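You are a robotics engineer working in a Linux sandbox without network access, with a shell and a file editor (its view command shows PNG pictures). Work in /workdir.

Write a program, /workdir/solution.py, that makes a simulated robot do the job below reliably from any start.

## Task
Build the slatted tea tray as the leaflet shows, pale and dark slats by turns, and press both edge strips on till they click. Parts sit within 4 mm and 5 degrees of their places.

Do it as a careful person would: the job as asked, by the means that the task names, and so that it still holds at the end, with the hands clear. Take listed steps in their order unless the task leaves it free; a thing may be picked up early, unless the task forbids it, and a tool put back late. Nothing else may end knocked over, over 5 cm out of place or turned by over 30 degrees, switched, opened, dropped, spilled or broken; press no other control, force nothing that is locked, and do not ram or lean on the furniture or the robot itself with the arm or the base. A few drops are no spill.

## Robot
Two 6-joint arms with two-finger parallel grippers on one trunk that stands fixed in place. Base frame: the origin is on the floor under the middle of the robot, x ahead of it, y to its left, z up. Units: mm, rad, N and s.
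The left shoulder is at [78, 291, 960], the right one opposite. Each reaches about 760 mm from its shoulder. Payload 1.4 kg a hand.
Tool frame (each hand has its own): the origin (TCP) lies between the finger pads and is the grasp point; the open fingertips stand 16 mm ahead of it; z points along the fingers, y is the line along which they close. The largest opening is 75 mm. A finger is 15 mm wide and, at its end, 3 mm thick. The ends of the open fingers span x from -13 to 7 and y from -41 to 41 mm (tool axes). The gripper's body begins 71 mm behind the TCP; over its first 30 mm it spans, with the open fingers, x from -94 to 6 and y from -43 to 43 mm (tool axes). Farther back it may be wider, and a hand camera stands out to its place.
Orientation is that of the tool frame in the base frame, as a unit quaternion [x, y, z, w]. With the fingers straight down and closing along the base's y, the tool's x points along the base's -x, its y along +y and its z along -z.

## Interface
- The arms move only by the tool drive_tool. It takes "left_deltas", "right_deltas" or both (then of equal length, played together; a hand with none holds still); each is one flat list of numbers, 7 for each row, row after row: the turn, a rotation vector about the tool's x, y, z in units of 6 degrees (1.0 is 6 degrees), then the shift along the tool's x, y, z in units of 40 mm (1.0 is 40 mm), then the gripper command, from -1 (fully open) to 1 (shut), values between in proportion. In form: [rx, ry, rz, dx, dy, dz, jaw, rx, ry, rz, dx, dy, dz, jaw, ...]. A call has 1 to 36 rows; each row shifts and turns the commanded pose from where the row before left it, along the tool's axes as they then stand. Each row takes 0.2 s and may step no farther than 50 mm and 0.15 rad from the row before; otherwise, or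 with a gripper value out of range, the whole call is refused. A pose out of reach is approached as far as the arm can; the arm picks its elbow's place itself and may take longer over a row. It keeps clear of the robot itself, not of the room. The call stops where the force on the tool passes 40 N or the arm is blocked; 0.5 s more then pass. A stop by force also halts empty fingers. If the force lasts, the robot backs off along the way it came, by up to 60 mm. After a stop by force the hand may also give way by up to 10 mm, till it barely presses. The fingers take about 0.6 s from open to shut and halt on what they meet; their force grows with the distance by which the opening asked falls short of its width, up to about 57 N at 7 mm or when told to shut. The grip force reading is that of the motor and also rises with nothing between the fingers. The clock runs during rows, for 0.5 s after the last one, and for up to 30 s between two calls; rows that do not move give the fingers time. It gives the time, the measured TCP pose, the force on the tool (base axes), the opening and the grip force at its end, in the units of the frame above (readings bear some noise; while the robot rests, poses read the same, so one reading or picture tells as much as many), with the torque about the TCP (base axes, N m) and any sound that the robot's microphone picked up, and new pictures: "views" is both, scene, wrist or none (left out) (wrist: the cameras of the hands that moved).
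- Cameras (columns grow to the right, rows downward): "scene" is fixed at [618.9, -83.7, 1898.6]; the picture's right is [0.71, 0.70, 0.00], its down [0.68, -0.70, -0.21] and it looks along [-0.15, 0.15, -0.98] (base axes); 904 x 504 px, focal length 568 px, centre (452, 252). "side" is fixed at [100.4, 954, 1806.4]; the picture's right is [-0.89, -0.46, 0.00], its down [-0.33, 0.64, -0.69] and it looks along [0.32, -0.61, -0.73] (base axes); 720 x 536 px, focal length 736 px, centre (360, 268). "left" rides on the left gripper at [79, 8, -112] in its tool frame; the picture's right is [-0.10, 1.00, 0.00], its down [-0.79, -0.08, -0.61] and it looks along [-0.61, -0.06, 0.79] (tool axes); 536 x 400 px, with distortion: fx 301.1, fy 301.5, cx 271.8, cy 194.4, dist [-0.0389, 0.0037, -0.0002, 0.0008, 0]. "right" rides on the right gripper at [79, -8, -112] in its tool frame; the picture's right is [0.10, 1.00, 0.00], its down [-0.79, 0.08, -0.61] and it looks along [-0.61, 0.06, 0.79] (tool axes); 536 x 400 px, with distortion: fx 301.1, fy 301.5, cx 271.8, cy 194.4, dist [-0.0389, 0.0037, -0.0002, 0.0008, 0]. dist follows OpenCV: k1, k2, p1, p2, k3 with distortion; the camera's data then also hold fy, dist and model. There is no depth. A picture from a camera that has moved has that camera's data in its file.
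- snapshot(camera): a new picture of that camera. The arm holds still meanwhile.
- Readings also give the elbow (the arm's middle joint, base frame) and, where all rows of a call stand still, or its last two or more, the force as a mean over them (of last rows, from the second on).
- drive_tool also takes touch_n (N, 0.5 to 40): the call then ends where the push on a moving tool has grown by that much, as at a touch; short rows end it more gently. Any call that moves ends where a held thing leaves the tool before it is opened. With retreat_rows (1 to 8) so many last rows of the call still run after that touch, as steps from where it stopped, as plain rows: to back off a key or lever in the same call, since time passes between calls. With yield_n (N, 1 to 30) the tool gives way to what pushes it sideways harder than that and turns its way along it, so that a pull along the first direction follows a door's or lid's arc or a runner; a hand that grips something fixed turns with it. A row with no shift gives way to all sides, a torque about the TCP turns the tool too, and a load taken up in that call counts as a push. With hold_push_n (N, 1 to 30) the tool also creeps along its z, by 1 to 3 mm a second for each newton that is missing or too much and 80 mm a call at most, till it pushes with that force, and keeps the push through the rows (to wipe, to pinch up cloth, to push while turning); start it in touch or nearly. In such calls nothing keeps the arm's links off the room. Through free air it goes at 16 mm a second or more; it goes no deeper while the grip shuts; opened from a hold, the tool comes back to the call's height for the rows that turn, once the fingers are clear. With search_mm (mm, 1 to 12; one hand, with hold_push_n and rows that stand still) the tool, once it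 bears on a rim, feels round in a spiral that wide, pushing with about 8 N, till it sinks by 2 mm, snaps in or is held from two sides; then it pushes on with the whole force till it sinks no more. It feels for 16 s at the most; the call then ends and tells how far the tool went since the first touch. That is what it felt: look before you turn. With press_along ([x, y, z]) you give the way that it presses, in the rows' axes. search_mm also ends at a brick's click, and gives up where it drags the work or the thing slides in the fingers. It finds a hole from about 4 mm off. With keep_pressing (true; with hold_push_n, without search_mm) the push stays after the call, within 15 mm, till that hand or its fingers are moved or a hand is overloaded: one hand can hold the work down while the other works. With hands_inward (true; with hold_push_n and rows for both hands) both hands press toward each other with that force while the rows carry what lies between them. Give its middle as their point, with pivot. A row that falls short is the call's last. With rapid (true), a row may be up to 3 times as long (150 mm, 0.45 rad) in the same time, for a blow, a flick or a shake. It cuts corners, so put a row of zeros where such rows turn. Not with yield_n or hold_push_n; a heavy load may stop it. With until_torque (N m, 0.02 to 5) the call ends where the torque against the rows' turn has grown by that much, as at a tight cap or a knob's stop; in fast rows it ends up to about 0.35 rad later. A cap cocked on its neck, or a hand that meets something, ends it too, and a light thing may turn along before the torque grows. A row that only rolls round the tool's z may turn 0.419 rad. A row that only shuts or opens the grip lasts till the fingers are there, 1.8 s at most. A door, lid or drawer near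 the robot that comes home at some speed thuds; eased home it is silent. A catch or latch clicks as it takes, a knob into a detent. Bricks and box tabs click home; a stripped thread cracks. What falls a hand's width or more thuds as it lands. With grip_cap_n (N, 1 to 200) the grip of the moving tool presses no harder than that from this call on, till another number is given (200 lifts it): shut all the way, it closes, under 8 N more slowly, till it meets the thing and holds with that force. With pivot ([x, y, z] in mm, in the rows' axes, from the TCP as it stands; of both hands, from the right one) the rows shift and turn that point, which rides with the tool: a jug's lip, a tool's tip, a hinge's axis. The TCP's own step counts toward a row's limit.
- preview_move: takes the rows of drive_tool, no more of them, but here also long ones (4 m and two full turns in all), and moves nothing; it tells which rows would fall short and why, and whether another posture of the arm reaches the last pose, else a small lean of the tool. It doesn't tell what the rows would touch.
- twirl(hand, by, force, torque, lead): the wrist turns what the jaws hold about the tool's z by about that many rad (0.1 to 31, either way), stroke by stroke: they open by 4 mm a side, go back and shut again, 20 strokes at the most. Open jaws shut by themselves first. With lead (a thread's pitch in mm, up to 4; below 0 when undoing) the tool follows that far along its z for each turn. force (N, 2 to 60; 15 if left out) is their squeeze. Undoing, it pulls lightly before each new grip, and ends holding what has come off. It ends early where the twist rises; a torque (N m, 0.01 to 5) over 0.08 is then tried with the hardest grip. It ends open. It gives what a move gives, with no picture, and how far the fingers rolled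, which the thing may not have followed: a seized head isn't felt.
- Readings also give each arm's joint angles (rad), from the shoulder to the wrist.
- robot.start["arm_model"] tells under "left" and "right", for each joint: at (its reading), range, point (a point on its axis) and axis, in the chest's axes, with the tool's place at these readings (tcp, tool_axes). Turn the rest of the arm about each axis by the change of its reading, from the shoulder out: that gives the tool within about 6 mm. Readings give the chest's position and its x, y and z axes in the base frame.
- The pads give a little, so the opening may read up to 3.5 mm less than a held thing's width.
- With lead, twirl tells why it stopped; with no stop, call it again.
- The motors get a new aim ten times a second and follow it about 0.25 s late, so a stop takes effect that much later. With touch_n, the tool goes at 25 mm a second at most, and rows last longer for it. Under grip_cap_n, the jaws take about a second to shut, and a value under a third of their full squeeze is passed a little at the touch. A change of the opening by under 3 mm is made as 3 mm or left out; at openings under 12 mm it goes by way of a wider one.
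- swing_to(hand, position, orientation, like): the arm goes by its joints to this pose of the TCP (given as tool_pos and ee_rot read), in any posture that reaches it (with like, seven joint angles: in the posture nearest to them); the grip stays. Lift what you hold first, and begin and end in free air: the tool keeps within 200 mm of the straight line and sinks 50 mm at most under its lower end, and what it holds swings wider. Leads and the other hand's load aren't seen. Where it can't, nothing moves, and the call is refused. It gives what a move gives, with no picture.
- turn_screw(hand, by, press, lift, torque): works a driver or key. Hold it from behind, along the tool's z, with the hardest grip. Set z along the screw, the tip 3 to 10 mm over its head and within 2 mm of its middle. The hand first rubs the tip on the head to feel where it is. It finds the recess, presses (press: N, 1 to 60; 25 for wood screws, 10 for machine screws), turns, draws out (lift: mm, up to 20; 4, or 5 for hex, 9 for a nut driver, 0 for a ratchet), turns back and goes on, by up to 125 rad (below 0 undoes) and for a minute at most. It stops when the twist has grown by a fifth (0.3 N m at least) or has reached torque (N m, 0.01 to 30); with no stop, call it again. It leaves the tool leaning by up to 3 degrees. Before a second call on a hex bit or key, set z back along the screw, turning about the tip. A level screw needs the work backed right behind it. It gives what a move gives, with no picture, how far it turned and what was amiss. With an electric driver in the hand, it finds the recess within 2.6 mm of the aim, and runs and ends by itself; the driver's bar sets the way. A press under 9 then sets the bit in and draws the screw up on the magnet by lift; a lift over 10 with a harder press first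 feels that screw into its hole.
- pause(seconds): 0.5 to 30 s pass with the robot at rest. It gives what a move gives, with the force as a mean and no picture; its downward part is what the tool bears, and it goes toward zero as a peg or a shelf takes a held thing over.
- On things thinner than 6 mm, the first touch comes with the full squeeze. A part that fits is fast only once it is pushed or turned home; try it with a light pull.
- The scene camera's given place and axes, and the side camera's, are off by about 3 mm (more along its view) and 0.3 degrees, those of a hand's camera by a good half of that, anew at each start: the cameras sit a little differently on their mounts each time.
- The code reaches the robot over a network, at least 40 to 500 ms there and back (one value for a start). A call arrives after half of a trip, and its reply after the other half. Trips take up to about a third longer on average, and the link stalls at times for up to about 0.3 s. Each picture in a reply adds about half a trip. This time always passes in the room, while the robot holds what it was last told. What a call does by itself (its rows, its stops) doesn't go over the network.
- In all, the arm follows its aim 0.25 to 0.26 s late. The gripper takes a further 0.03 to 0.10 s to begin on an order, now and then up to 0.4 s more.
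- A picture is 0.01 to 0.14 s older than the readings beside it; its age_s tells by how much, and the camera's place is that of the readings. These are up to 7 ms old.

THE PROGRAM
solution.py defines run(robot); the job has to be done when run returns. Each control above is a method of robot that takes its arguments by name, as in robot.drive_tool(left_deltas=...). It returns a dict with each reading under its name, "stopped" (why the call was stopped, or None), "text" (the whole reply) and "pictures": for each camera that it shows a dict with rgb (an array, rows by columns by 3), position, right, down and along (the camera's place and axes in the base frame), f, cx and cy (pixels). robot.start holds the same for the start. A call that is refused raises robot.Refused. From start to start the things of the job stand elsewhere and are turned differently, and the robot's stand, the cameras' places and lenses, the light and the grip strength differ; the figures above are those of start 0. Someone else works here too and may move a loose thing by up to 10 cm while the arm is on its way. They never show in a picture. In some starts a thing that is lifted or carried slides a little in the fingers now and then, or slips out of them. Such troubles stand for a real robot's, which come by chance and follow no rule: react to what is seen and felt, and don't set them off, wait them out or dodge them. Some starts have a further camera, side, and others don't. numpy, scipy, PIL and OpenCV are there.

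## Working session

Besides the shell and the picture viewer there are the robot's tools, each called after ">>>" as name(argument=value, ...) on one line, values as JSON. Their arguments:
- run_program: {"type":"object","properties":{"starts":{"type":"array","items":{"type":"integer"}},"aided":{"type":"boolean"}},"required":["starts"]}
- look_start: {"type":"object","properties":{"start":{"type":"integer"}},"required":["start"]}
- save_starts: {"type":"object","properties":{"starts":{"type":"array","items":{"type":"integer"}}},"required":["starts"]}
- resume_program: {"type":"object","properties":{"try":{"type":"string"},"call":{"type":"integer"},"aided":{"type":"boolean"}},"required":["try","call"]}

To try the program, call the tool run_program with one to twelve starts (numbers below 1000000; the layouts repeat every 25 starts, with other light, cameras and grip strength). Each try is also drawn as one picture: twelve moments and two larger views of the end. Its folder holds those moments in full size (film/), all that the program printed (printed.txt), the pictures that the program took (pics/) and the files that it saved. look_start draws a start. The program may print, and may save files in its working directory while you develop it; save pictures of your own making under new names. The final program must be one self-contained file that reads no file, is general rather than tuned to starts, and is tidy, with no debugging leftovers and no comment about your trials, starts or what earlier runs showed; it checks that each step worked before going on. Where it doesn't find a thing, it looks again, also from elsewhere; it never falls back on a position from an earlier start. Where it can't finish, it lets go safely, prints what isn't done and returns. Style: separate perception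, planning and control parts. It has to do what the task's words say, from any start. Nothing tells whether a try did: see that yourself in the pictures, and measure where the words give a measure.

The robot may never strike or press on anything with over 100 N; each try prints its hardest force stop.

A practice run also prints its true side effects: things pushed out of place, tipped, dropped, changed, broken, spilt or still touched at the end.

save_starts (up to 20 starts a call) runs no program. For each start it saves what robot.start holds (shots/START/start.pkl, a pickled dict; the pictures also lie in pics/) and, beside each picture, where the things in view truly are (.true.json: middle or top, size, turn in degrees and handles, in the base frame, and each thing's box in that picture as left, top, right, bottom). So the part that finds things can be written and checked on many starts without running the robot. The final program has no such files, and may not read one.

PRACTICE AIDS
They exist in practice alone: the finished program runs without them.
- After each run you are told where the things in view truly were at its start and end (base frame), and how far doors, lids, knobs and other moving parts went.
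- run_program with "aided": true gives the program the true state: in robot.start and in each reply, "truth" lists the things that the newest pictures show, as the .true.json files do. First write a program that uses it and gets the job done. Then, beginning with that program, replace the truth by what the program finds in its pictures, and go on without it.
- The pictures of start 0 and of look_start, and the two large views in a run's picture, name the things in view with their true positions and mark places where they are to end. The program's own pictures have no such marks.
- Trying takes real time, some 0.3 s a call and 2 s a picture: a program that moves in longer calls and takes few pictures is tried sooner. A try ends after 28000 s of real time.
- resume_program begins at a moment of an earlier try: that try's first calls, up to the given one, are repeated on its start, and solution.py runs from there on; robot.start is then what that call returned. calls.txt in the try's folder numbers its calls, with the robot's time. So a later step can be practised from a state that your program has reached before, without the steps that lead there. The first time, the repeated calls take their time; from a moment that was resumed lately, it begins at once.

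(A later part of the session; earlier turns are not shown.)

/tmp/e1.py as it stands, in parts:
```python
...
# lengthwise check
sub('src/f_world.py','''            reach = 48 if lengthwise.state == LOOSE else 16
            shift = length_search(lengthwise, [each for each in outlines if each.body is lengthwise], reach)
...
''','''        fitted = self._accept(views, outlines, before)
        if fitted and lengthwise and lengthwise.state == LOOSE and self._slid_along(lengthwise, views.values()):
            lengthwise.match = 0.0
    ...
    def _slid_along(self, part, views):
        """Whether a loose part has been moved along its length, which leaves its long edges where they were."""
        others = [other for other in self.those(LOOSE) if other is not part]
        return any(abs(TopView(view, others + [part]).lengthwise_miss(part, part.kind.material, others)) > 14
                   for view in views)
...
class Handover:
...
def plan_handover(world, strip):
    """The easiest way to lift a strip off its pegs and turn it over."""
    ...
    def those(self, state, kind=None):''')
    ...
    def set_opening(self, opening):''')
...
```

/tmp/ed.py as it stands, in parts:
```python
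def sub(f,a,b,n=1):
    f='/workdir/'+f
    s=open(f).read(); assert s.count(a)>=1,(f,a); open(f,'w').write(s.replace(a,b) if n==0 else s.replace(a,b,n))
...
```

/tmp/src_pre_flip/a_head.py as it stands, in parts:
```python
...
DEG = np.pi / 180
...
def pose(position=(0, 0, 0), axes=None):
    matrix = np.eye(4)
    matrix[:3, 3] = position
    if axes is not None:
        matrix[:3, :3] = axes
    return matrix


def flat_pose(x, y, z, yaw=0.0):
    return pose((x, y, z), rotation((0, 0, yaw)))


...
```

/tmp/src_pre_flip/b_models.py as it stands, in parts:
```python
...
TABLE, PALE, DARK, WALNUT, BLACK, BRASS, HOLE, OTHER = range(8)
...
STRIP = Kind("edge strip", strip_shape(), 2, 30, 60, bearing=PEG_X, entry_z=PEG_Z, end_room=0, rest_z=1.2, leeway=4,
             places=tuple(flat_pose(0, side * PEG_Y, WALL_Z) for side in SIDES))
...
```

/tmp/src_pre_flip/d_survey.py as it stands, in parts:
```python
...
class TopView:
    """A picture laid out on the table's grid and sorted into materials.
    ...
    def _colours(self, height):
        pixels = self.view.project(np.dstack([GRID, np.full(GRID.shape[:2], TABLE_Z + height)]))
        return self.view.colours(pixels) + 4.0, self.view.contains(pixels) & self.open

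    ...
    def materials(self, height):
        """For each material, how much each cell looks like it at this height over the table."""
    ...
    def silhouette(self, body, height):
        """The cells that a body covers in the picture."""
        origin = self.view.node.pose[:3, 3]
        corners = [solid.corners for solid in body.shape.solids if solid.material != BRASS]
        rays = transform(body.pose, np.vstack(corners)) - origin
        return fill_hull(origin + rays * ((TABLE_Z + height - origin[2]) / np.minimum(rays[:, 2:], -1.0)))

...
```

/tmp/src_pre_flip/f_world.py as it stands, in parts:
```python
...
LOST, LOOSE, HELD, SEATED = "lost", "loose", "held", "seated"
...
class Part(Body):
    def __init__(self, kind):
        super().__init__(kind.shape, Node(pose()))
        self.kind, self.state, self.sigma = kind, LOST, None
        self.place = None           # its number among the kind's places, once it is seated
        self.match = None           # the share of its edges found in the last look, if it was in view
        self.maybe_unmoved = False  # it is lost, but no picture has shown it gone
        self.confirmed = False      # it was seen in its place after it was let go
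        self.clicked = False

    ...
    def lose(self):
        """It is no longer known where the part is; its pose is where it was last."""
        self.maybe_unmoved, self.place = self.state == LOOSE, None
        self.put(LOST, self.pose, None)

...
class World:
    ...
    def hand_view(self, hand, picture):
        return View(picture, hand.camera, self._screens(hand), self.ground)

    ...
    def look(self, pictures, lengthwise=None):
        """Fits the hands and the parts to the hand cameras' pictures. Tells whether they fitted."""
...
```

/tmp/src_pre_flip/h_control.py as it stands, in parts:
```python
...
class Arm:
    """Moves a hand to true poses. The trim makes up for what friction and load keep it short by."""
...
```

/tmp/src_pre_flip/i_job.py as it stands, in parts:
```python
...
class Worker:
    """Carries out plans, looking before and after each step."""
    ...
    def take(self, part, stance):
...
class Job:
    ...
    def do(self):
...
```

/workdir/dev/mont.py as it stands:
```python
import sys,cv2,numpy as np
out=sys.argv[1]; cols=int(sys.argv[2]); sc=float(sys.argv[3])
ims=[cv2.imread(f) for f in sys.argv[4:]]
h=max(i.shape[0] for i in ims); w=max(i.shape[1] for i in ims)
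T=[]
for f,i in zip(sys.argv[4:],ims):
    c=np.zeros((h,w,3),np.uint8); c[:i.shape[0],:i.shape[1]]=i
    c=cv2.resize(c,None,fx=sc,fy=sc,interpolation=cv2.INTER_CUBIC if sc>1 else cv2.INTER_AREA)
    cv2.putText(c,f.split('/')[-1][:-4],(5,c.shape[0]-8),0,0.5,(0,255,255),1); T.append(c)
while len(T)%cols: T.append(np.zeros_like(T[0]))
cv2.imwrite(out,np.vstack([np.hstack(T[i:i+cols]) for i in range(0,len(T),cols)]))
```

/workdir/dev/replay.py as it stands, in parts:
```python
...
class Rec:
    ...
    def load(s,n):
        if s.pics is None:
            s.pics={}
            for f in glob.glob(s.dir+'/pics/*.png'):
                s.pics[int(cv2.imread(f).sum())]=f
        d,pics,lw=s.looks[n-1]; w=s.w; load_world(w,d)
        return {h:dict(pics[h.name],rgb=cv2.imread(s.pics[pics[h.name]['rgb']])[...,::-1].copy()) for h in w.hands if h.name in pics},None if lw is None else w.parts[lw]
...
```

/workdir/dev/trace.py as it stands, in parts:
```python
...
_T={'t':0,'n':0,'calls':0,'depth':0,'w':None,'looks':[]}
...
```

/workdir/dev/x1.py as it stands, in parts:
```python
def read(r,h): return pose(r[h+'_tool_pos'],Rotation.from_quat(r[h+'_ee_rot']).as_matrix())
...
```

```bash
cd /workdir; sed -n 512,535p runs/035_start33/trace.txt | cut -c1-220; cat > /tmp/v1.py <<'E'
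import sys
__name__='x'
exec(open('/workdir/dev/replay.py').read())
_p=lambda *a:None
World._accept=_acc; World.look=_lk; World._follow_slide=_fs
r=Rec('035_start33'); w=r.w
pics,lw=r.load(101); w.look(pics,lw)
(h,p),=pics.items(); top=TopView(w.hand_view(h,p),w.those(LOOSE))
m=top.materials(12)
im=np.dstack([m[TABLE],m[WALNUT],top.silhouette(lw,12)*0.5])*255
c,_=top._colours(12)
out=np.hstack([cv2.resize(im.astype(np.uint8),None,fx=2,fy=2,interpolation=0)[:300,300:760],cv2.resize(np.clip(c,0,255).astype(np.uint8)[...,::-1],None,fx=2,fy=2,interpolation=0)[:300,300:760]])
cv2.imwrite('/tmp/v1.png',np.vstack([out,np.pad(p['rgb'][...,::-1],((0,0),(0,920-536),(0,0)))]))
print(lw.pose[:3,3],[ (q.kind.name,q.state,q.pose[:2,3]) for q in w.parts])
E
python3 /tmp/v1.py
```

```text
 887.7 #540   . l [341.9  32.9 828.9] e [ 0.6 -2.1 25.8] [-0.5 -0.7 -0.4] F [ 2.5 -2.1 13.9] o0.0 
 889.0 #541   . l [342.1  32.9 828.5] e [ 1.4 -3.  31.4] [-0.8 -1.1 -0.4] F [ 2.5 -2.2 16.6] o0.0 
 890.2 #542   . l [341.9  32.9 828.2] e [ 2.2 -3.4 37. ] [-1.1 -1.5 -0.3] F [-1.6  0.5 19.4] o0.0 
 891.5 #543   . l [341.3  33.2 827.2] e [ 1.9 -3.6 42. ] [-1.3 -1.6 -0.2] F [-1.4  0.8 19.6] o0.0  HEARD snap
 893.8 #544   . l [341.5  33.2 845.8] e [-2.1  0.4  0.6] [ 0.1  0.1 -0.2] F [-3.   2.7 -1.8] o0.0 
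 894.7 #545   . l [342.   32.6 845.2] e [-1.5 -0.7  2.8] [-0.3 -0.4 -0.3] F [-1.2  0.3  0.2] o0.0 
 894.7 #545  carry_out edge strip(358.2 539.9 740.0|90.7) left off0 p15 open48 ->(498.9 31.6 800.9|-90.0) pl0 c0.0/0.0
 894.7 #545   HIGH
 905.4 #547   . l [356.4 537.  848.1] e [-1.7  1.6  4.8] [ 0.2 -0.3 -0.1] F [-0.1 -1.1  0.9] o47.7 
 905.4 #549   LOOK 100 ok l[-1.3  1.5 -0.6][-0.1 -0.4  0. ] M98 ed98*
 908.3 #550   . l [356.4 537.8 782.5] e [-2.   1.8  4.9] [ 0.4 -0.2 -0. ] F [-1.4 -0.9  0.4] o47.7 
 908.3 #552   LOOK 101 ok l[-0.1  0.7 -0.2][-0. -0. -0.] M90 
 909.7 #553   . l [355.6 534.9 776.9] e [-4.3  1.9  3.4] [ 0.2 -0.   0.2] F [ 0.3 -0.7  0. ] o47.7 
 910.6 #554   . l [359.4 534.  776.7] e [-3.6  0.6  2.4] [ 0.1 -0.   0.1] F [-3.  -1.3  0.6] o47.7 
 912.1 #555   . l [361.3 535.5 762.6] e [-1.7  2.2  4.4] [ 0.2 -0.1  0.1] F [2.8 2.7 0. ] o47.7 
 913.0 #556   . l [359.9 534.8 761.5] e [-2.1  2.5  4.1] [ 0.  -0.3  0.2] F [ 0.  -0.3  0.6] o47.7 
 914.2 #557   . l [360.2 534.8 757. ] e [-1.7  2.3  8.8] [ 0.1 -0.3  0.1] F [-1.4 -1.6  4.2] o47.7 
 914.2 #557   tool left [0.  0.  0.3]
 915.1 #558   . l [360.  535.2 757.3] e [-1.9  2.7  4.5] [ 0.2 -0.3  0.1] F [3.1 1.9 0.1] o47.4 
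 916.6 #559   . l [359.5 534.8 757. ] e [-2.2  2.   4.2] [ 0.2 -0.1  0.1] F [1.7 0.5 1.1] o29.2 
 919.5 #560   . r [ 350.6 -202.3  927.5] e [-2.7 -1.5 -2.7] [-0.5  0.4  0.2] F [-3.5  0.8 -0.4] o75.1 
 919.5 #560   HIGH
 933.3 #562   . l [495.5  40.7 849.6] e [-2.6  3.6  1.4] [0.4 0.  0.4] F [ 5.1 -3.1  0. ] o29.2 [-4.9 -4.2 28.8 -5.  -2.4 35. ]
 933.3 #565   tool left [0. 0. 0.]
[359.2 538.4 740. ] [('frame', 'loose', array([422.9,  31.6])), ('drip pan', 'seated', array([422.5,  33.1])), ('edge strip', 'seated', array([346.5,  31.6])), ('edge strip', 'loose', array([359.2, 538.4])), ('bearer', 'seated', array([463.2,  31.8])), ('bearer', 'seated', array([382. ,  31.6])), ('pale slat', 'seated', array([422.1, -80.2])), ('pale slat', 'seated', array([422.2,  -6.1])), ('pale slat', 'seated', array([422. ,  67.9])), ('pale slat', 'seated', array([422.1, 143. ])), ('dark slat', 'seated', array([422.2, 106.1])), ('dark slat', 'seated', array([422.5,  31.3])), ('dark slat', 'seated', array([421.9, -42.6]))]
```

View /tmp/v1.png

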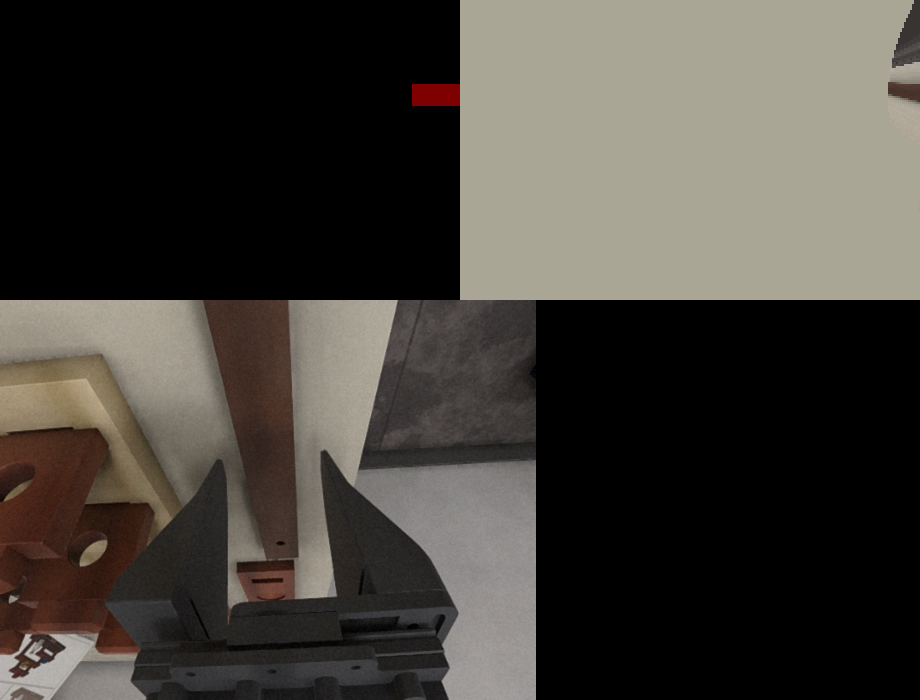

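```bash
cd /workdir; python3 /tmp/e1.py && cat > /tmp/e2.py <<'E'
import sys; sys.path.insert(0,'/workdir/dev')
from ed import *
sub('src/f_world.py','''        others = [other for other in self.those(LOOSE) if other is not part]
''','''        if part.state != LOOSE or part.sought_afresh:
            return False
        others = [other for other in self.those(LOOSE) if other is not part]
''')
sub('src/f_world.py','if fitted and lengthwise and lengthwise.state == LOOSE and self._slid_along','if fitted and lengthwise and self._slid_along')
sub('src/f_world.py','''        self.confirmed = False ''','''        self.sought_afresh = False  # it has been lost once, so a survey vouches for its place
        self.confirmed = False ''')
sub('src/f_world.py','''        self.maybe_unmoved, self.place = self.state == LOOSE, None
''','''        self.maybe_unmoved, self.sought_afresh, self.place = self.state == LOOSE, True, None
''')
E
python3 /tmp/e2.py; dev/b; python3 dev/build.py; python3 dev/lint.py; cat dev/mkres.py; cat dev/state.py; grep -n "def put_down" -A10 src/i_job.py; grep -n "\.other(" -r dev/*.py
```

```text
2580 lines
2441 lines
unused ['_', '__len__', 'run']
undefined []
long []
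# mkres.py run look|end extra.py : builds a solution that resumes with the recorded state
import sys,glob,pickle,base64,zlib,subprocess
d=glob.glob('/workdir/runs/%s*'%sys.argv[1])[0]
start,looks,end=pickle.load(open(d+'/looks.pkl','rb'))
st=end if sys.argv[2]=='end' else looks[int(sys.argv[2])-1][0]
start=dict(start); start['pictures']={k:dict(p,rgb=None) for k,p in start['pictures'].items()}
blob=base64.b64encode(zlib.compress(pickle.dumps((start,st)))).decode()
open('/tmp/res_head.py','w').write('''
import base64,zlib
def resumed(robot):
    start,st=pickle.loads(zlib.decompress(base64.b64decode("%s")))
    now=robot.start; robot=_Robot(robot); robot.start=start
    job=Job(robot); load_world(job.world,st)
    now=robot.pause(seconds=0.5)
    for h,a in job.worker.arms.items():
        h.note(h.reading_in(now)); a.command=h.reading; h.opening=now[h.name+'_opening']; a.set_opening(0 if h.load else h.opening)
    return job
def run(robot):
    job=resumed(robot)
    try: go(job)
    except Exception as e: _p(traceback.format_exc()); print('EXC',repr(e))
    pickle.dump((job.worker.robot.start,_T['looks'],dump_world(job.world)),open('looks.pkl','wb'))
'''%blob)
subprocess.run(['/workdir/dev/b','/tmp/res_head.py']+sys.argv[3:])
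def dump_world(w):
    nodes=[None,w.frame.node]+[h.node for h in w.hands]
    return dict(parts=[(p.state,p.node.local,p.sigma,nodes.index(p.node.parent),p.place) for p in w.parts],clicked=[p.clicked for p in w.parts],
      hands=[(h.calibration.faults.copy(),h.calibration.covariance.copy(),h.calibration.play,h.calibration.reading,h.opening,w.parts.index(h.load) if h.load else None,h.camera.local) for h in w.hands],
      cams={k:(n.local,n.mean,n.covariance) for k,n in w.cameras.items()},
      masks=[None if m is None else np.packbits(m) for m in (w.table,w.foreign,w.ground)])
def load_world(w,d):
    nodes=[None,w.frame.node]+[h.node for h in w.hands]
    for p,(st,loc,sg,par,pl) in zip(w.parts,d['parts']):
        p.state,p.sigma,p.node.parent,p.place=st,sg,nodes[par],pl; p.confirmed=True; p.node.expect(loc,sg)
    for h,(f,c,pl,r,o,l,cam) in zip(w.hands,d['hands']):
        k=h.calibration; k.faults,k.covariance,k.play,k.reading=f.copy(),c.copy(),pl,r; h.opening=o; h.load=None if l is None else w.parts[l]
        h.node.local=k.true_pose(r); h.camera.local=cam; h.first_grip=None if l is None else inverse(h.load.node.local)
    for p,c in zip(w.parts,d.get('clicked',[])): p.clicked=c
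    for k,(l,m,c) in d['cams'].items(): w.cameras[k].local=l
    w.table,w.foreign,w.ground=[None if m is None else np.unpackbits(m)[:GRID.shape[0]*GRID.shape[1]].reshape(GRID.shape[:2])>0 for m in d['masks']]
def overlay(views,outlines,scale=1.5):
    ims=[]
    for v in views.values():
        im=np.clip(v.image,0,255).astype(np.uint8)[...,::-1].copy(); im=cv2.resize(im,None,fx=scale,fy=scale)
        for o in outlines:
            if o.view is v:
                for q,w,e in zip(o.geometry()[1],o.weights,o.misses()):
                    cv2.circle(im,tuple(int(c) for c in ((q+0.5)*scale-0.5)*16),14,(0,255,0) if w>0 and abs(e)<0.6 else (255,255,0) if w>0 and abs(e)<1.2 else (0,0,255),-1,cv2.LINE_AA,4)
        ims.append(im)
    return np.hstack(ims)
103:    def put_down(self, hand):
104-        """Lays the load wherever there is room. The next survey finds it afresh."""
105-        part, where = hand.load, plan_put_down(self.world, hand)
106-        if where is None:
107-            raise Mishap(f"there is no room to lay the {part.kind.name} down")
108-        self.lay_down(hand, where)
109-        part.lose()
110-
111-    def take(self, part, stance):
112-        hand, kind = stance.grasp.hand, part.kind
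113-        arm = self.arms[hand]
dev/x_fric.py:5:        w.park(w.other(hand)); arm=w.arms[hand]; arm.travel(where); K=hand.kinematics
```

```bash
cd /workdir; grep -n "#58[0-9]\|#59[0-9]\|#60[0-3]" runs/044_start133/trace.txt | cut -c1-200 | tail -32; sed -n 588,597p runs/044_start133/calls.txt | cut -c1-150
```

```text
578:1161.8 #580    . l [355.6  32.3 824.9] e [-2.7 -0.8 -5.7] [0.6 0.6 0.1] F [ 1.2 -0.3 -1.4] o29.2 [-0.4 -1.2  0.8 -0.8 -0.8 14.6]
579:1163.5 #581    . l [355.2  30.7 819.5] e [-3.5 -1.3  3.4] [-0.7  0.9 -0. ] F [-2.4  3.9  2.4] o29.2 [ 0.5 -1.4 -0.5  0.5 -1.6  4.9]
580:1165.0 #582    . l [355.3  30.8 819.1] e [-4.1 -1.6  9.6] [-0.7  0.9 -0.1] F [-3.2  3.1  6.5] o29.2 [ 0.4 -1.3 -0.9  0.4 -1.5  4.5]
581:1165.0 #585   LOOK 102 ok l[ 0.3 -0.1 -0.1][-0.1 -0.   0. ] r[-0.3 -0.5 -0.5][-0.1  0.1  0.1] grip[-0.3  0.1 -0.8][-0.2  1.2  0. ] off[0.5 0.  0.8 0.5 0.5 0.8] M89 fr90 ed89 be61
582:1168.8 #586   . l [355.2  31.2 819.4] e [-4.  -1.6  4.7] [-0.7  0.8 -0.1] F [-3.5  2.8  2.4] o29.2 [-0.2 -1.4  1.3 -0.2 -0.8  1.3]
583:1170.5 #587   . l [356.4  31.6 816.8] e [-2.9 -1.1  1.9] [-0.3  0.9 -0.1] F [-0.9  0.4  1.6] o38.0 
584:1172.0 #588   . l [356.5  33.5 835.5] e [-2.7  0.4 -5.6] [0.8 0.6 0.2] F [-1.9  0.7 -3.5] o38.4 
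585:1172.0 #591   LOOK 103 ok l[-0.4 -0.2  0.3][0.  0.1 0. ] r[-0.1  0.1  0.1][0. 0. 0.] seat[-0.1 -0.1 -0.2 -0.1  0.6 -0. ] M86 fr89 be65
586:1172.0 #591  press_strip edge strip(356.9 29.5 800.7|-89.1)
587:1178.6 #592   . l [353.9  30.7 841.6] e [-1.1 -0.9 -1.5] [-0.1  0.3 -0.4] F [ 0.6 -0.3  0.1] o0.0 
588:1178.6 #593   LOOK 104 ok l[-0.1  0.   0.2][-0.1 -0.2  0. ] seat[ 0.1  0.2  0.   0.1  0.5 -0.1] fr89
589:1180.8 #594   . l [352.8  31.1 838.1] e [0.5 0.1 1.4] [ 0.1 -0.1  0.2] F [ 0.6 -1.8  2.1] o0.0 
590:1183.3 #595   . l [352.2  30.7 827.9] e [ 1.7 -1.7 17.2] [-0.1 -0.3  0.2] F [ 4.2 -2.8  9.7] o0.0 
591:1184.8 #596   . l [352.2  30.8 827.5] e [ 2.4 -2.  22.8] [-0.1 -0.4  0.2] F [ 2.9 -1.5 13.2] o0.0 
592:1186.2 #597   . l [351.8  31.  827. ] e [ 2.5 -2.1 28.4] [-0.4 -0.7  0.1] F [ 1.1 -0.3 15.5] o0.0 
593:1187.8 #598   . l [351.7  30.9 826.6] e [ 2.1 -2.4 33.9] [-0.4 -0.7  0.1] F [ 1.1  0.3 18.6] o0.0 
594:1189.2 #599   . l [352.3  31.8 826.1] e [ 3.2 -2.1 39.4] [-0.6 -1.   0.3] F [-2.1  2.5 22. ] o0.0 
595:1190.8 #600   . l [351.5  30.7 826.2] e [ 4.  -1.9 45.4] [-0.7 -1.1  0.1] F [ 0.6  0.6 22.7] o0.0 
596:1192.2 #601   . l [352.1  31.6 825.9] e [ 3.7 -3.6 51.1] [-0.8 -1.1  0.3] F [-1.3  1.6 27. ] o0.0 
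597:1193.7 #602   . l [351.4  30.8 825.8] e [ 4.7 -3.2 57. ] [-0.8 -1.1  0.1] F [-0.6  2.6 28.7] o0.0 
598:1195.2 #603   . l [351.1  32.2 822.8] e [ 3.7 -3.8 60. ] [-0.7 -1.1  0.2] F [-2.2  2.7 31.8] o0.0 
588 1172.0 s drive_tool
589 1172.4 s snapshot
590 1173.0 s snapshot
591 1173.6 s snapshot
592 1178.6 s drive_tool
593 1179.0 s snapshot
594 1180.8 s drive_tool
595 1183.3 s drive_tool
596 1184.8 s drive_tool
597 1186.2 s drive_tool
```

```bash
cd /workdir; cat > /tmp/x.py <<'E'

def go(job):
    w=job.world
    for h,a in job.worker.arms.items(): a.set_opening(h.opening)
    job.worker.calibrated=True
    s=[p for p in w.those(SEATED,STRIP) if not p.clicked][0]; s.vain_presses=2
    sv=job.worker.survey; first=[1]
    def survey():
        if first: first.pop(); return
        sv()
    job.worker.survey=survey
    job.do()
_ho=Worker._hand_over
_ot=Arm.open_to
def _open(self,o):
    if _T.get('ho'):
        for c in ('left','right','side'):
            try: cv2.imwrite('ho%d_%s.jpg'%(_T['calls'],c),self.robot.snapshot(camera=c)['pictures'][c]['rgb'][...,::-1])
            except Exception as e: pass
    _ot(self,o)
Arm.open_to=_open
def _h(self,h):
    _T['ho']=1
    try: _ho(self,h)
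    finally: _T['ho']=0
Worker._hand_over=_h
E
python3 dev/mkres.py 044_start133 104 /tmp/x.py
```

```text
2625 lines
```

>>> resume_program(try="044_start133", call=593, aided=true)

```text
start 133: the program ran to its end; ended at 1493 s after 162 calls; force stops 0; side effects: none; picture: runs/048_start133/film.png
truly, at the start (base frame, mm): tea tray frame middle [564.0, 32.0, 775.0], turned -102.0 degrees; drip pan middle [549.0, 410.0, 751.0], turned -2.0 degrees; notched bearer middle [465.0, 301.0, 750.0], turned -6.0 degrees; notched bearer middle [484.0, 233.0, 750.0], turned -2.0 degrees; pale slat middle [337.0, -197.0, 746.0], turned -91.0 degrees; dark slat middle [563.0, -244.0, 746.0], turned -89.0 degrees; pale slat middle [404.0, -196.0, 746.0], turned -95.0 degrees; dark slat middle [611.0, -239.0, 746.0], turned -88.0 degrees; pale slat middle [455.0, -242.0, 746.0], turned -92.0 degrees; dark slat middle [712.0, -255.0, 746.0], turned 13.0 degrees; pale slat middle [502.0, -221.0, 746.0], turned -91.0 degrees; edge strip middle [360.0, 44.0, 746.0], turned -90.0 degrees; edge strip middle [411.0, 45.0, 746.0], turned -90.0 degrees
truly, at the end (base frame, mm): tea tray frame middle [425.0, 36.0, 775.0], turned -89.0 degrees; drip pan middle [427.0, 37.0, 763.0], turned -89.0 degrees; notched bearer middle [385.0, 35.0, 786.0], turned -89.0 degrees; notched bearer middle [466.0, 36.0, 786.0], turned -89.0 degrees; pale slat middle [425.0, -1.0, 794.0], turned -179.0 degrees; dark slat middle [425.0, -39.0, 794.0], turned 0.0 degrees; pale slat middle [425.0, -75.0, 794.0], turned -179.0 degrees; dark slat middle [425.0, 35.0, 794.0], turned 0.0 degrees; pale slat middle [423.0, 147.0, 794.0], turned -180.0 degrees; dark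 slat middle [423.0, 110.0, 794.0], turned 0.0 degrees; pale slat middle [424.0, 72.0, 794.0], turned -180.0 degrees; edge strip middle [501.0, 37.0, 807.0], turned 91.0 degrees; edge strip middle [349.0, 35.0, 807.0], turned -89.0 degrees; short upright middle [457.0, 530.0, 790.0], turned -90.0 degrees; short upright middle [457.0, 590.0, 790.0], turned -90.0 degrees; short upright middle [457.0, 650.0, 790.0], turned -90.0 degrees
Setback: the edge strip is not where it was
The tray is built.
```

```bash
cd /workdir; cut -c1-200 runs/048_start133/trace.txt | head -120; ls runs/048_start133/ho*; python3 dev/mont.py /tmp/m.jpg 3 0.8 runs/048_start133/ho*
```

```text
1180.6 #1  turn_over edge strip(356.9 29.5 800.7|-89.1)
1188.5 #2   . r [ 176.9 -519.8  989.9] e [ 0.1  1.2 -0. ] [0.2 0.3 0.4] F [-0.7  1.5 -1.4] o75.2 
1192.4 #3   . l [357.5  52.2 844.6] e [0.7 0.3 0.5] [-0.  -0.   1.2] F [-2.1  1.8  0.3] o48.4 
1192.4 #5   LOOK 1 ok l[-0.4  1.2  1. ][-0.3 -0.4 -0.2] M69 fr79 ed69 be63 be73 pa72 pa87* da63
1195.5 #6   . l [357.5  51.2 841.5] e [ 1.4 -0.4  3.1] [-0.2 -0.7  1. ] F [1.5 0.7 0.7] o48.4 
1195.5 #8   LOOK 2 ok l[-0.1  0.   0.2][-0.1 -0.  -0. ] M70 fr83 ed70 be60 da68
1198.6 #9   . l [356.5  51.6 839.1] e [ 2.6 -0.6  3.2] [ 0.  -0.5  1.1] F [ 5.7 -3.7  0.6] o48.4 
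1200.3 #10   . l [356.3  52.  822.4] e [ 2.4 -0.1  2.5] [-0.  -0.5  1. ] F [ 0.7 -1.   1.8] o48.4 
1201.8 #11   . l [355.8  52.2 814.7] e [1.9 0.1 5.8] [ 0.1 -0.4  0.9] F [ 1.2 -1.2  2.6] o48.4 
1202.8 #12   . l [356.   52.5 815.1] e [2.2 0.4 4.4] [ 0.2 -0.5  1. ] F [ 3.8 -3.6 -0.4] o48.4 
1204.5 #13   . l [354.3  53.1 815. ] e [0.5 0.9 4.3] [ 0.4 -0.   0.7] F [-0.4  0.5  2.1] o29.2 
1207.4 #14   . l [351.8  54.6 829.2] e [-0.2  0.7 -6.2] [0.6 0.2 0.7] F [-4.3  5.6 -1.1] o29.2 
1207.4 #16   tool left [ 0.  -0.1  0. ]
1207.4 #16   LOOK 3 ok l[-0.3 -0.2  0.3][-0. -0.  0.] grip[-0.  -0.  -0.3][ 0.1 -0.1  0.1] fr72 ed67 be67 be58 pa71 pa67 da56
1207.4 #16   _hand_over 
1212.4 #17    . l [284.7 126.6 958.1] e [-1.7 -0.4 -2.7] [0.7 0.5 0.5] F [-0.8 -0.4 -2.5] o29.2  room1/0 q [ 47.8  17.8   0.   93.   82.1  98.7 -35.3]
1217.8 #18    . l [398.8  18.1 966. ] e [-0.9 -0.1 -1.9] [1.1 0.3 0.6] F [-1.8  0.5  0.3] o29.2 
1225.7 #19    . r [ 401.7  -66.2 1032.3] e [ 0.5 -1.  -1.2] [-0.3  0.4 -0.5] F [-2.2  0.1 -0.3] o75.2 
1228.5 #20    . r [ 398.6    2.8 1015.5] e [-1.4 -1.2 -0.1] [0.1 0.7 0.2] F [-1.2  0.5 -0.7] o75.2 
1232.2 #24    . r [ 399.5    3.5 1016.7] e [-0.5 -0.6  1.1] [0.4 0.4 0.2] F [-1.  -0.5 -0.3] o29.2 
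1235.8 #28    . l [400.1  17.7 967. ] e [ 0.4 -0.5 -1.1] [ 0.5 -0.3  0.8] F [ 2.  -0.3  0.2] o75.2 
1238.1 #29    . l [398.6  84.  984.1] e [-1.5 -1.5 -2.4] [0.7 0.3 0.6] F [ 0.2  0.1 -1.6] o75.2 
1245.8 #30   . l [173.  517.7 992.6] e [-4.3 -2.9  2.4] [ 0.5 -0.4  0.1] F [-0.7 -1.8 -1.1] o75.2 
1251.2 #31   . r [ 248.8 -162.3  961.2] e [1.1 3.2 0.3] [1.3 0.3 0.1] F [ 1.3 -1.   1.1] o29.2 
1251.2 #31   put_down right
1255.2 #32    . r [ 461.7 -230.4  842.8] e [-0.1  1.6 -2. ] [ 0.3 -0.4  0.5] F [-4.  -0.9 -0.4] o29.2 
1255.2 #33    SLID [ 0.1  0.2 11.9] [0.7 0.2 0.2] 0.4s
1255.2 #33    tool right [0.  0.1 0. ]
1255.2 #33    LOOK 4 ok r[-1.4  0.3  0.7][ 0.1 -0.4  0. ] grip[0.  0.  0.1][ 0.  -0.1  0.1] M100 fr94 ed100
1259.0 #34    . r [ 491.3 -225.   764.6] e [-0.5  3.  -1.5] [ 0.4 -0.2  0.2] F [-5.4 -1.   0.1] o29.2 
1260.4 #35    . r [ 491.4 -227.2  763.2] e [-0.8  3.5 -3.9] [0.6 0.2 0. ] F [-10.5  -4.4   0. ] o29.2 
1262.1 #36    . r [ 491.8 -228.2  756.7] e [-0.3  2.4  0.2] [ 0.6  0.1 -0.1] F [-8.9 -2.1  0.6] o29.2 
1264.2 #37    . r [ 492.  -227.8  757.2] e [-0.3  3.2  0.7] [ 0.6  0.1 -0.1] F [ 0.1 -0.6  0.1] o40.4 
1266.5 #38    . r [ 465.8 -234.4  841.2] e [-0.3  1.  -3.9] [0.2 0.2 0.3] F [ 4.8  0.6 -0.2] o40.4  room3/4 q [ 15.7  57.2   0.   55.4  80.   95.8 -27.1]
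1266.5 #39    LOOK 5 ok r[-0.5  0.2  1.3][-0.1 -0.2  0. ] M100 fr97 ed100*
1266.5 #39   survey
1274.1 #40    . r [ 178.5 -522.1  989.5] e [ 1.1 -2.1 -1.7] [0.2 0.3 0.4] F [ 1.7 -1.7  0.8] o40.4 
1274.1 #42    SURVEY frame(432.3 29.9 740.3|90.4) seated edge strip(473.8 -246.8 740.0|44.8) edge strip(357.3 533.0 740.0|91.0) seated seated seated seated seated seated seated seated seated
1274.1 #42  carry_out edge strip(357.3 533.0 740.0|91.0) left off0 p10 open48 ->(356.2 29.4 800.8|-89.6) pl1 c0.0/0.0
1281.8 #43   . l [351.1 532.  848.7] e [-6.2  0.8  5.3] [ 0.3 -0.2  0.5] F [-1.8 -1.3 -0.3] o48.0 
1281.8 #45   LOOK 6 ok l[-1.8  2.2 -0.4][-0.3 -0.5 -0.2] M99 ed99*
1285.6 #46   . l [354.1 531.3 783.6] e [-4.4  2.6  6. ] [ 0.6 -0.5  0.6] F [-0.4  0.2  0.9] o48.0 
1285.6 #48   LOOK 7 ok l[-0.1 -0.1  0.1][ 0.  0. -0.] M94 
1285.6 #49   LOOK 8 ok l[-0.1  0.   0. ][0. 0. 0.] M94 
1285.6 #49   MISHAP the edge strip is not where it was
1285.6 #49  recover
1288.9 #50   . l [348.5 527.7 783.4] e [-5.5 -1.5  0.3] [-0.1  0.1  0.5] F [ 2.5  1.8 -0.4] o48.0 
1290.8 #51   . l [343.  526.4 842.8] e [-5.8 -1.  -0.5] [-0.2  0.3  0.4] F [-0.3 -0.5 -2. ] o48.0 
1291.8 #52   . r [ 178.3 -522.5  989.3] e [-0.2 -0.5 -0.2] [-0.1 -0.1  0. ] F [0.7 1.2 0.2] o40.4 
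1293.0 #53   . r [ 178.2 -522.5  989.3] e [-0.   0.1 -0. ] [-0.  0. -0.] F [-0.3  1.2  0.2] o40.4 
1293.0 #53   survey
1296.7 #54    . l [172.  517.5 990.8] e [-5.5 -2.5  0.9] [0.2 0.2 0.8] F [ 1.3 -0.1 -1.2] o48.0 
1296.7 #56    SURVEY frame(432.3 29.9 740.3|90.4) seated edge strip(473.8 -246.8 740.0|44.8) edge strip(359.1 536.2 740.0|91.0) seated seated seated seated seated seated seated seated seated
1296.7 #56  carry_out edge strip(359.1 536.2 740.0|91.0) left off0 p10 open48 ->(356.2 29.4 800.8|-89.6) pl1 c0.0/0.0
1304.4 #57   . l [351.5 534.6 847.4] e [-7.7  0.4  4.1] [0.1 0.1 0.4] F [-2.4 -2.2  0.2] o48.0 
1304.4 #59   LOOK 9 ok l[-1.7  0.2 -0.2][-0.  -0.4 -0. ] M100 ed100*
1308.1 #60   . l [355.  533.5 784.4] e [-4.9  3.5  6.8] [ 0.5 -0.3  0.6] F [-0.5  0.1  0.7] o48.0 
1308.1 #62   LOOK 10 ok l[-0.2 -0.2  0.2][-0.  0. -0.] M94 
1310.4 #63   . l [357.3 529.4 777.1] e [-6.7  0.5  4.8] [ 0.3 -0.1  0.7] F [-2.5 -1.6  0.9] o48.0 
1311.5 #64   . l [360.8 530.9 776.4] e [-5.1  1.6  3.7] [ 0.4 -0.1  0.6] F [-5.9 -4.1  2.6] o48.0 
1312.6 #65   . l [360.4 531.3 776.8] e [-4.6  2.9  3.2] [ 0.6 -0.1  0.6] F [ 0.8 -0.1  0.1] o48.0 
1313.7 #66   . l [360.1 530.5 776.7] e [-4.2  3.1  2.5] [ 0.6 -0.1  0.5] F [ 1.3  1.5 -0.1] o48.0 
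1315.4 #67   . l [360.5 530.7 765.1] e [-3.8  3.4  7. ] [ 0.8 -0.3  0.5] F [-0.5  0.3  0.7] o48.0 
1316.5 #68   . l [359.2 530.  760.4] e [-4.5  3.4  5.2] [ 0.6 -0.3  0.7] F [ 3.6  1.9 -2.1] o48.0 
1318.0 #69   . l [360.4 530.5 757. ] e [-3.1  3.8  9. ] [ 0.8 -0.4  0.5] F [-1.5 -2.   2.8] o48.0 
1318.0 #69   tool left [0.  0.  0.4]
1319.1 #70   . l [360.5 530.4 757. ] e [-3.   3.6  4.5] [ 0.8 -0.4  0.5] F [1.  2.1 0.7] o48.0 
1320.8 #71   . l [359.9 529.3 757. ] e [-3.5  2.5  4.5] [ 0.7 -0.2  0.5] F [-2.3 -1.4 -0.2] o29.2 
1328.7 #72   . r [ 211.1 -205.4  931.9] e [ 0.2 -0.8  1.8] [ 0.   0.1 -0.5] F [1.7 0.  1.2] o75.2 
1328.7 #72   HIGH
1343.1 #74   . l [355.5  36.1 849.2] e [-0.5  2.2  0.7] [ 0.4 -0.4  1. ] F [ 0.2 -0.2  0.8] o29.2 [-3.5 -2.4 28.3 -3.6  1.6 34.4]
1343.1 #77   tool left [0. 0. 0.]
1343.1 #77   LOOK 11 ok l[-0.6  0.1  0.1][-0.   0.2 -0. ] r[0.6 0.7 0.3][0. 0. 0.] grip[-0.5  0.1  0.9][ 0.2 -0.3  0.2] off[-3.2 -1.1 29.  -3.2  2.5 34.8] M87 fr86 ed87 be62
1347.6 #78   . l [355.3  32.8 837.8] e [-0.6  1.7  0.3] [ 0.7 -0.2  0.7] F [ 4.5 -3.5 -0.5] o29.2 [-1.  -1.1 17.2 -1.1 -0.9 24.5]
1348.7 #79   . l [355.1  32.9 835.5] e [-1.3  2.5 -0.2] [ 0.4 -0.1  0.7] F [-0.4 -0.5  1.2] o29.2 [-0.9 -1.2 14.2 -1.1 -1.2 23.1]
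1349.8 #80   . l [355.3  32.8 834.4] e [-2.1  3.1 -1.4] [0.5 0.1 0.6] F [-3.2  2.  -1.2] o29.2 [-0.9 -1.  13.3 -1.  -1.3 21.6]
1349.8 #83   LOOK 12 ok l[-0.2 -0.5  0.3][-0.   0.   0.1] r[-0.   0.  -0.5][-0.  0.  0.] grip[-0.3  0.   0. ][-0.  0. -0.] off[ 0.   0.1 13.3 -0.1 -0.9 21. ] M78 fr84 ed78 be64 pa73 da69
1349.8 #83   _work_in  
1354.5 #84    . l [356.4  31.8 821.8] e [-2.2  3.2  2.2] [0.8 0.6 0.9] F [-2.8  0.8  1. ] o29.2 [-0.1 -0.8  1.2 -0.2  0.2  8.6]
1356.0 #85    . l [355.8  31.4 825.5] e [-3.   2.6 -4.7] [1.1 0.4 0.8] F [ 1.6 -3.1 -2.1] o29.2 [ 0.6 -1.   3.   0.3 -0.8 14.4]
1357.7 #86    . l [355.8  30.7 818.6] e [-3.5  2.6  2.9] [0.6 0.5 0.8] F [-5.1  3.2  1.5] o29.2 [ 0.4 -1.2  1.6  0.4 -0.7  1.8]
1357.7 #89   LOOK 13 ok l[-0.1 -0.2 -0.2][-0.  0.  0.] r[-0.1  0.2 -0.2][0. 0. 0.] grip[-0.3  0.   0.1][0.  0.1 0. ] off[ 0.8 -0.1  1.8  0.8  0.5  1.7] M89 fr88 ed89 be59 pa69
1361.6 #90   . l [355.5  30.9 818.7] e [-3.4  2.7  3. ] [0.4 0.5 0.9] F [-3.5  2.9  1.5] o29.2 [ 0.  -1.6  1.7  0.  -0.9  2. ]
1363.1 #91   . l [356.9  29.9 818.8] e [-2.   1.8  3. ] [0.2 0.1 0.6] F [-2.   0.7  0.1] o38.4 
1364.6 #92   . l [358.9  27.6 837.5] e [-0.4  0.8 -3.7] [0.6 0.3 0.7] F [-0.9  0.5 -2.3] o38.4 
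1364.6 #95   LOOK 14 ok l[ 0.1 -0.1  0.4][-0.1  0.   0.1] r[ 0.   0.  -0.1][0. 0. 0.] seat[ 0.3 -0.1  1.4  0.3  0.5  1.3] M86 fr88 be69
1364.6 #95  press_strip edge strip(357.0 29.0 802.2|-89.1)
1371.3 #96   . l [354.5  31.9 841.2] e [-0.5  1.2 -1.8] [0.4 0.1 0.1] F [-2.6 -0.3 -3.1] o0.0 
1371.3 #97   LOOK 15 ok l[-0.4 -0.   0.2][ 0.  -0.2 -0.1] seat[0.5 0.2 1.5 0.5 0.3 1.4] fr90
1373.5 #98   . l [352.9  30.9 838.6] e [0.4 0.4 0.5] [ 0.1 -0.   0.3] F [ 2.2 -1.2  0.2] o0.0 
1376.0 #99   . l [352.7  31.  828.9] e [ 2.1 -0.6 16.7] [-0.5 -0.7  0.4] F [ 2.9 -1.9  9.6] o0.0 
1377.5 #100   . l [353.   31.3 828.6] e [ 3.1 -0.7 22.3] [-0.5 -0.7  0.4] F [ 1.9 -1.7 12.3] o0.0 
1379.0 #101   . l [352.4  31.  827.9] e [ 3.6 -1.1 27.7] [-0.9 -1.1  0.4] F [ 1.7 -0.6 15.7] o0.0 
1380.5 #102   . l [352.5  31.  827.6] e [ 3.1 -2.  33.3] [-0.8 -1.1  0.4] F [-2.   1.6 17.1] o0.0 
1382.0 #103   . l [352.5  30.6 827.2] e [ 3.8 -2.9 39. ] [-0.8 -1.1  0.4] F [-0.8  0.8 20. ] o0.0 
1383.5 #104   . l [352.3  31.4 826.3] e [ 4.5 -3.4 44.1] [-0.9 -1.2  0.4] F [ 0.   0.  23.4] o0.0  HEARD snap
1386.0 #105   . l [351.8  31.5 846.1] e [-0.6  1.4 -2.2] [0.3 0.1 0.4] F [-1.   0.6 -1. ] o0.0 
1387.0 #106   . l [352.4  31.9 845.3] e [ 0.6  0.3 -0.9] [ 0.2 -0.3  0.4] F [ 2.6 -1.6 -0.5] o0.0 
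1387.0 #106  carry_out edge strip(474.3 -245.9 740.0|44.8) right off20 p25 open48 ->(508.8 31.2 801.0|90.8) pl0 c0.0/0.0
1391.2 #107   . r [ 454.7 -260.3  844.1] e [-2.4  1.3  0.1] [0.2 0.  0.2] F [-2.6  0.3 -0.4] o48.0 
1391.2 #108   LOOK 16 ok r[-0.6 -0.3  0.9][ 0.  -0.1  0.1] M100 fr93 ed66
1394.8 #109   . r [ 456.6 -261.7  780.6] e [0.3 1.5 2.5] [0.1 0.1 0.3] F [0.2 0.5 1. ] o48.0 
1394.8 #110   LOOK 17 ok r[-0.  -0.3  0.1][ 0.1 -0.1  0. ] M100 fr83
1397.1 #111   . r [ 455.4 -262.1  777. ] e [-0.8  3.2  1. ] [ 0.1 -0.1  0.2] F [ 4.4 -0.5 -0.8] o48.0 
1398.2 #112   . r [ 455.  -263.1  776.4] e [-2.1  2.3 -0.6] [0.1 0.3 0.1] F [-3.1  1.5  1.1] o48.0 
1399.2 #113   . r [ 455.9 -263.5  777.4] e [-2.4  2.  -0.9] [0.3 0.5 0.2] F [-3.6  0.5 -0.7] o48.0 
1400.9 #114   . r [ 458.5 -263.8  765.4] e [0.2 1.8 3.2] [0.2 0.3 0.1] F [0.1 0.  1.2] o48.0 
1402.0 #115   . r [ 456.9 -263.6  761.7] e [0.2 2.1 2.3] [0.3 0.4 0.3] F [ 4.5  0.6 -1.1] o48.0 
1403.5 #116   . r [ 456.7 -263.9  756. ] e [0.2 1.4 7.5] [0.2 0.2 0.2] F [-2.1 -1.2  6.2] o48.0 
1403.5 #116   tool right [ 0.   0.  -0.5]
1404.6 #117   . r [ 456.7 -264.2  756.7] e [0.3 1.2 4.3] [0.2 0.3 0.1] F [-0.9  0.2  2.4] o48.0 
1406.3 #118   . r [ 458.1 -263.7  756.5] e [1.7 1.8 4.1] [ 0.3 -0.   0.3] F [-0.4 -0.4  1.9] o29.2 
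1410.4 #119   . l [360.8 264.5 929.5] e [-1.6  0.3 -0.4] [0.5 0.1 0.7] F [ 1.2 -1.5 -0.4] o74.8 
1415.5 #120   . r [509.3   1.2 845.3] e [-0.6 -2.8 -2.3] [-0.5  0.6 -0.2] F [-5.5 -3.  -1.4] o29.2 [-5.1  0.2 25.4 -5.2 -1.3 31.4]
1415.5 #123   tool right [ 0. -0.  0.]
1415.5 #123   LOOK 18 ok r[-0.7  0.2 -1. ][ 0.   0.2 -0.1] l[-0.   0.5 -1.3][ 0.1  0.  -0. ] grip[-0.4  0.  -0.5][ 0.3  0.  -0. ] off[-4.6  1.2 26.4 -4.7 -1.5 31.4] M96 fr89 ed96 ed61
1419.8 #124   . r [507.2   3.  833.2] e [-2.4 -4.  -6.5] [-0.8  1.  -0.3] F [11.5  5.2 -1. ] o29.2 [-3.5  2.2 12.7 -3.6  1.3 19. ]
1420.9 #125   . r [506.9   4.6 832.8] e [-3.8 -4.8 -6.9] [-1.1  1.5 -0.3] F [ 2.4  0.8 -0.5] o29.2 [-1.9  2.1 12.2 -2.   1.9 18.8]
1422.0 #126   . r [508.    6.  831.4] e [-3.8 -4.6 -7.9] [-1.   1.4 -0.3] F [-11.4  -7.4  -2.3] o29.2 [-0.3  0.8 10.1 -0.5  0.7 18.4]
1422.0 #128   LOOK 19 ok r[0.  0.2 0.3][ 0.   0.1 -0. ] l[-0.   0.1 -0.1][-0. -0.  0.] grip[-0.1  0.   0.1][-0.  -0.1 -0. ] off[ 0.   0.7 10.7 -0.1  0.6 18.8] M88 fr87 ed88 ed61 da69
runs/048_start133/ho20_left.jpg
runs/048_start133/ho21_right.jpg
runs/048_start133/ho22_side.jpg
runs/048_start133/ho24_left.jpg
runs/048_start133/ho25_right.jpg
runs/048_start133/ho26_side.jpg
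```

View /tmp/m.jpg

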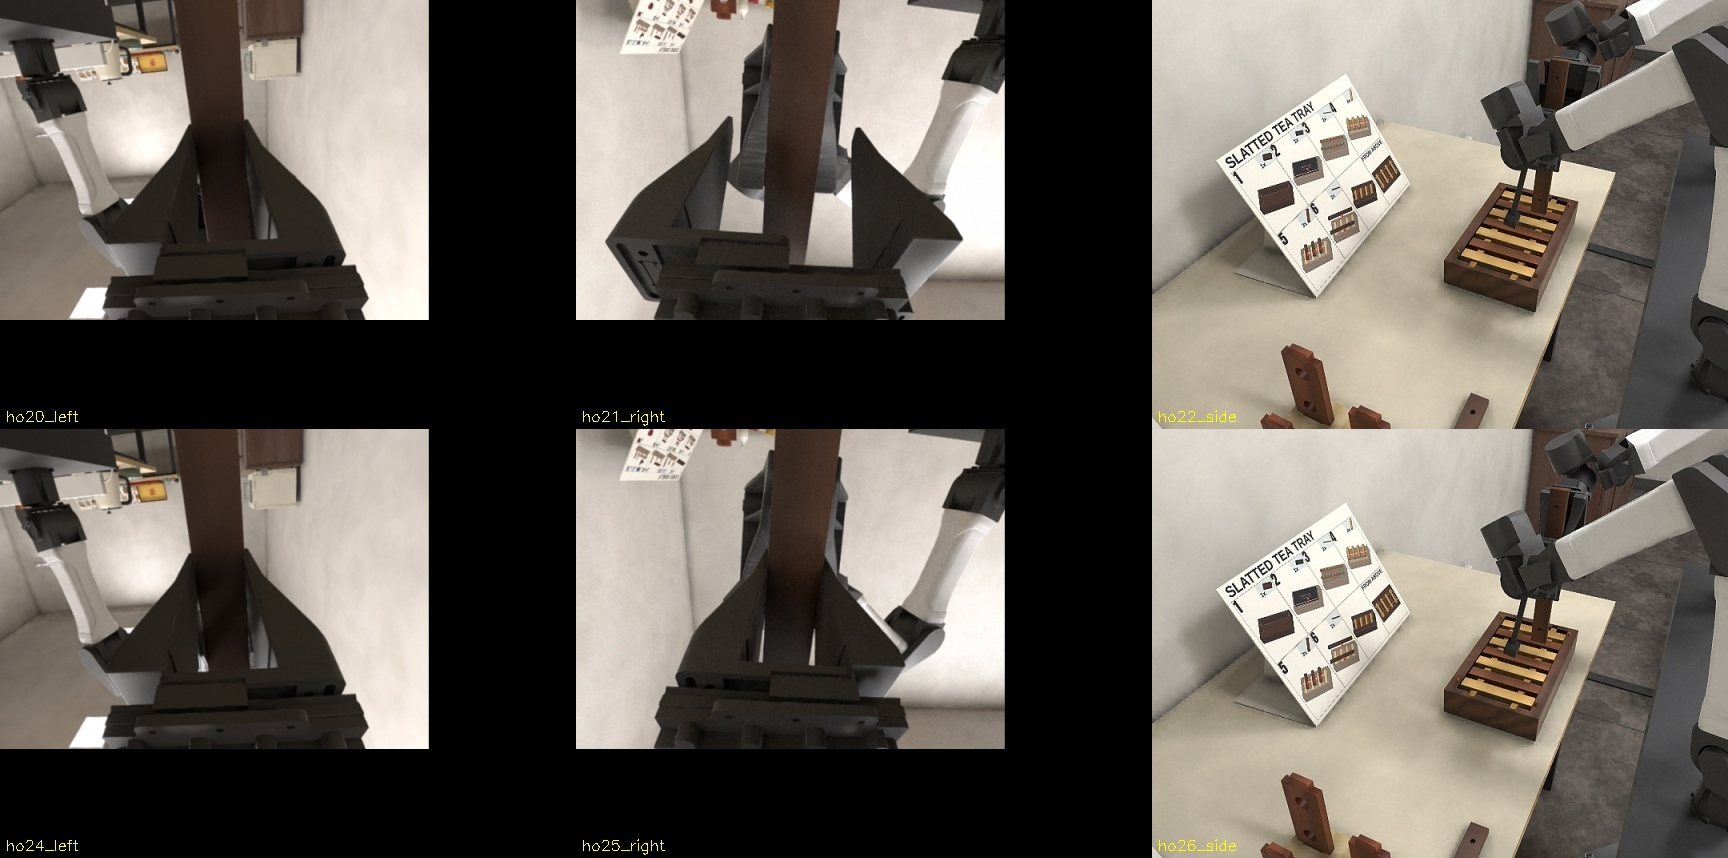

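```bash
cd /workdir; cat > /tmp/v2.py <<'E'
__name__='x'
exec(open('/workdir/dev/replay.py').read())
r=Rec('044_start133'); w=r.w
r.load(104)
s=[p for p in w.those(SEATED,STRIP)][0]
for p in w.those(LOOSE,STRIP): p.state=LOST
for pl in (0,1):
  for x in (418,440,460,480,505):
    out=[]
    for y in (-60,-30,0,30,60,90,130):
        w.frame.node.local=flat_pose(x,y,740,90*DEG); s.node.local=STRIP.places[pl]
        h=plan_handover(w,s); out.append('-' if h is None else '%s%.1f'%(h.take.grasp.hand.name[0],h.take.cost))
    print(pl,x,'%.0f'%s.pose[0,3],out)
E
python3 /tmp/v2.py
```

```text
0 418 494 ['-', '-', '-', '-', '-', '-', 'l0.2']
0 440 516 ['-', '-', '-', '-', '-', '-', '-']
0 460 536 ['-', '-', '-', '-', '-', '-', '-']
0 480 556 ['-', '-', '-', '-', '-', '-', '-']
0 505 581 ['-', '-', '-', '-', '-', '-', 'l1.9']
1 418 342 ['r0.0', 'r0.0', 'l0.0', 'l0.0', 'l0.0', 'l0.0', 'l0.0']
1 440 364 ['r0.0', 'r0.0', 'r0.2', 'l0.0', 'l0.0', 'l0.0', 'l0.0']
1 460 384 ['r0.0', 'r0.0', 'l1.0', 'l0.0', 'l0.0', 'l0.0', 'l0.0']
1 480 404 ['r0.0', 'r0.1', '-', 'l0.2', 'l0.0', 'l0.0', 'l0.0']
1 505 429 ['r0.0', 'r1.6', '-', 'l1.8', 'l0.0', 'l0.0', 'l0.0']
```

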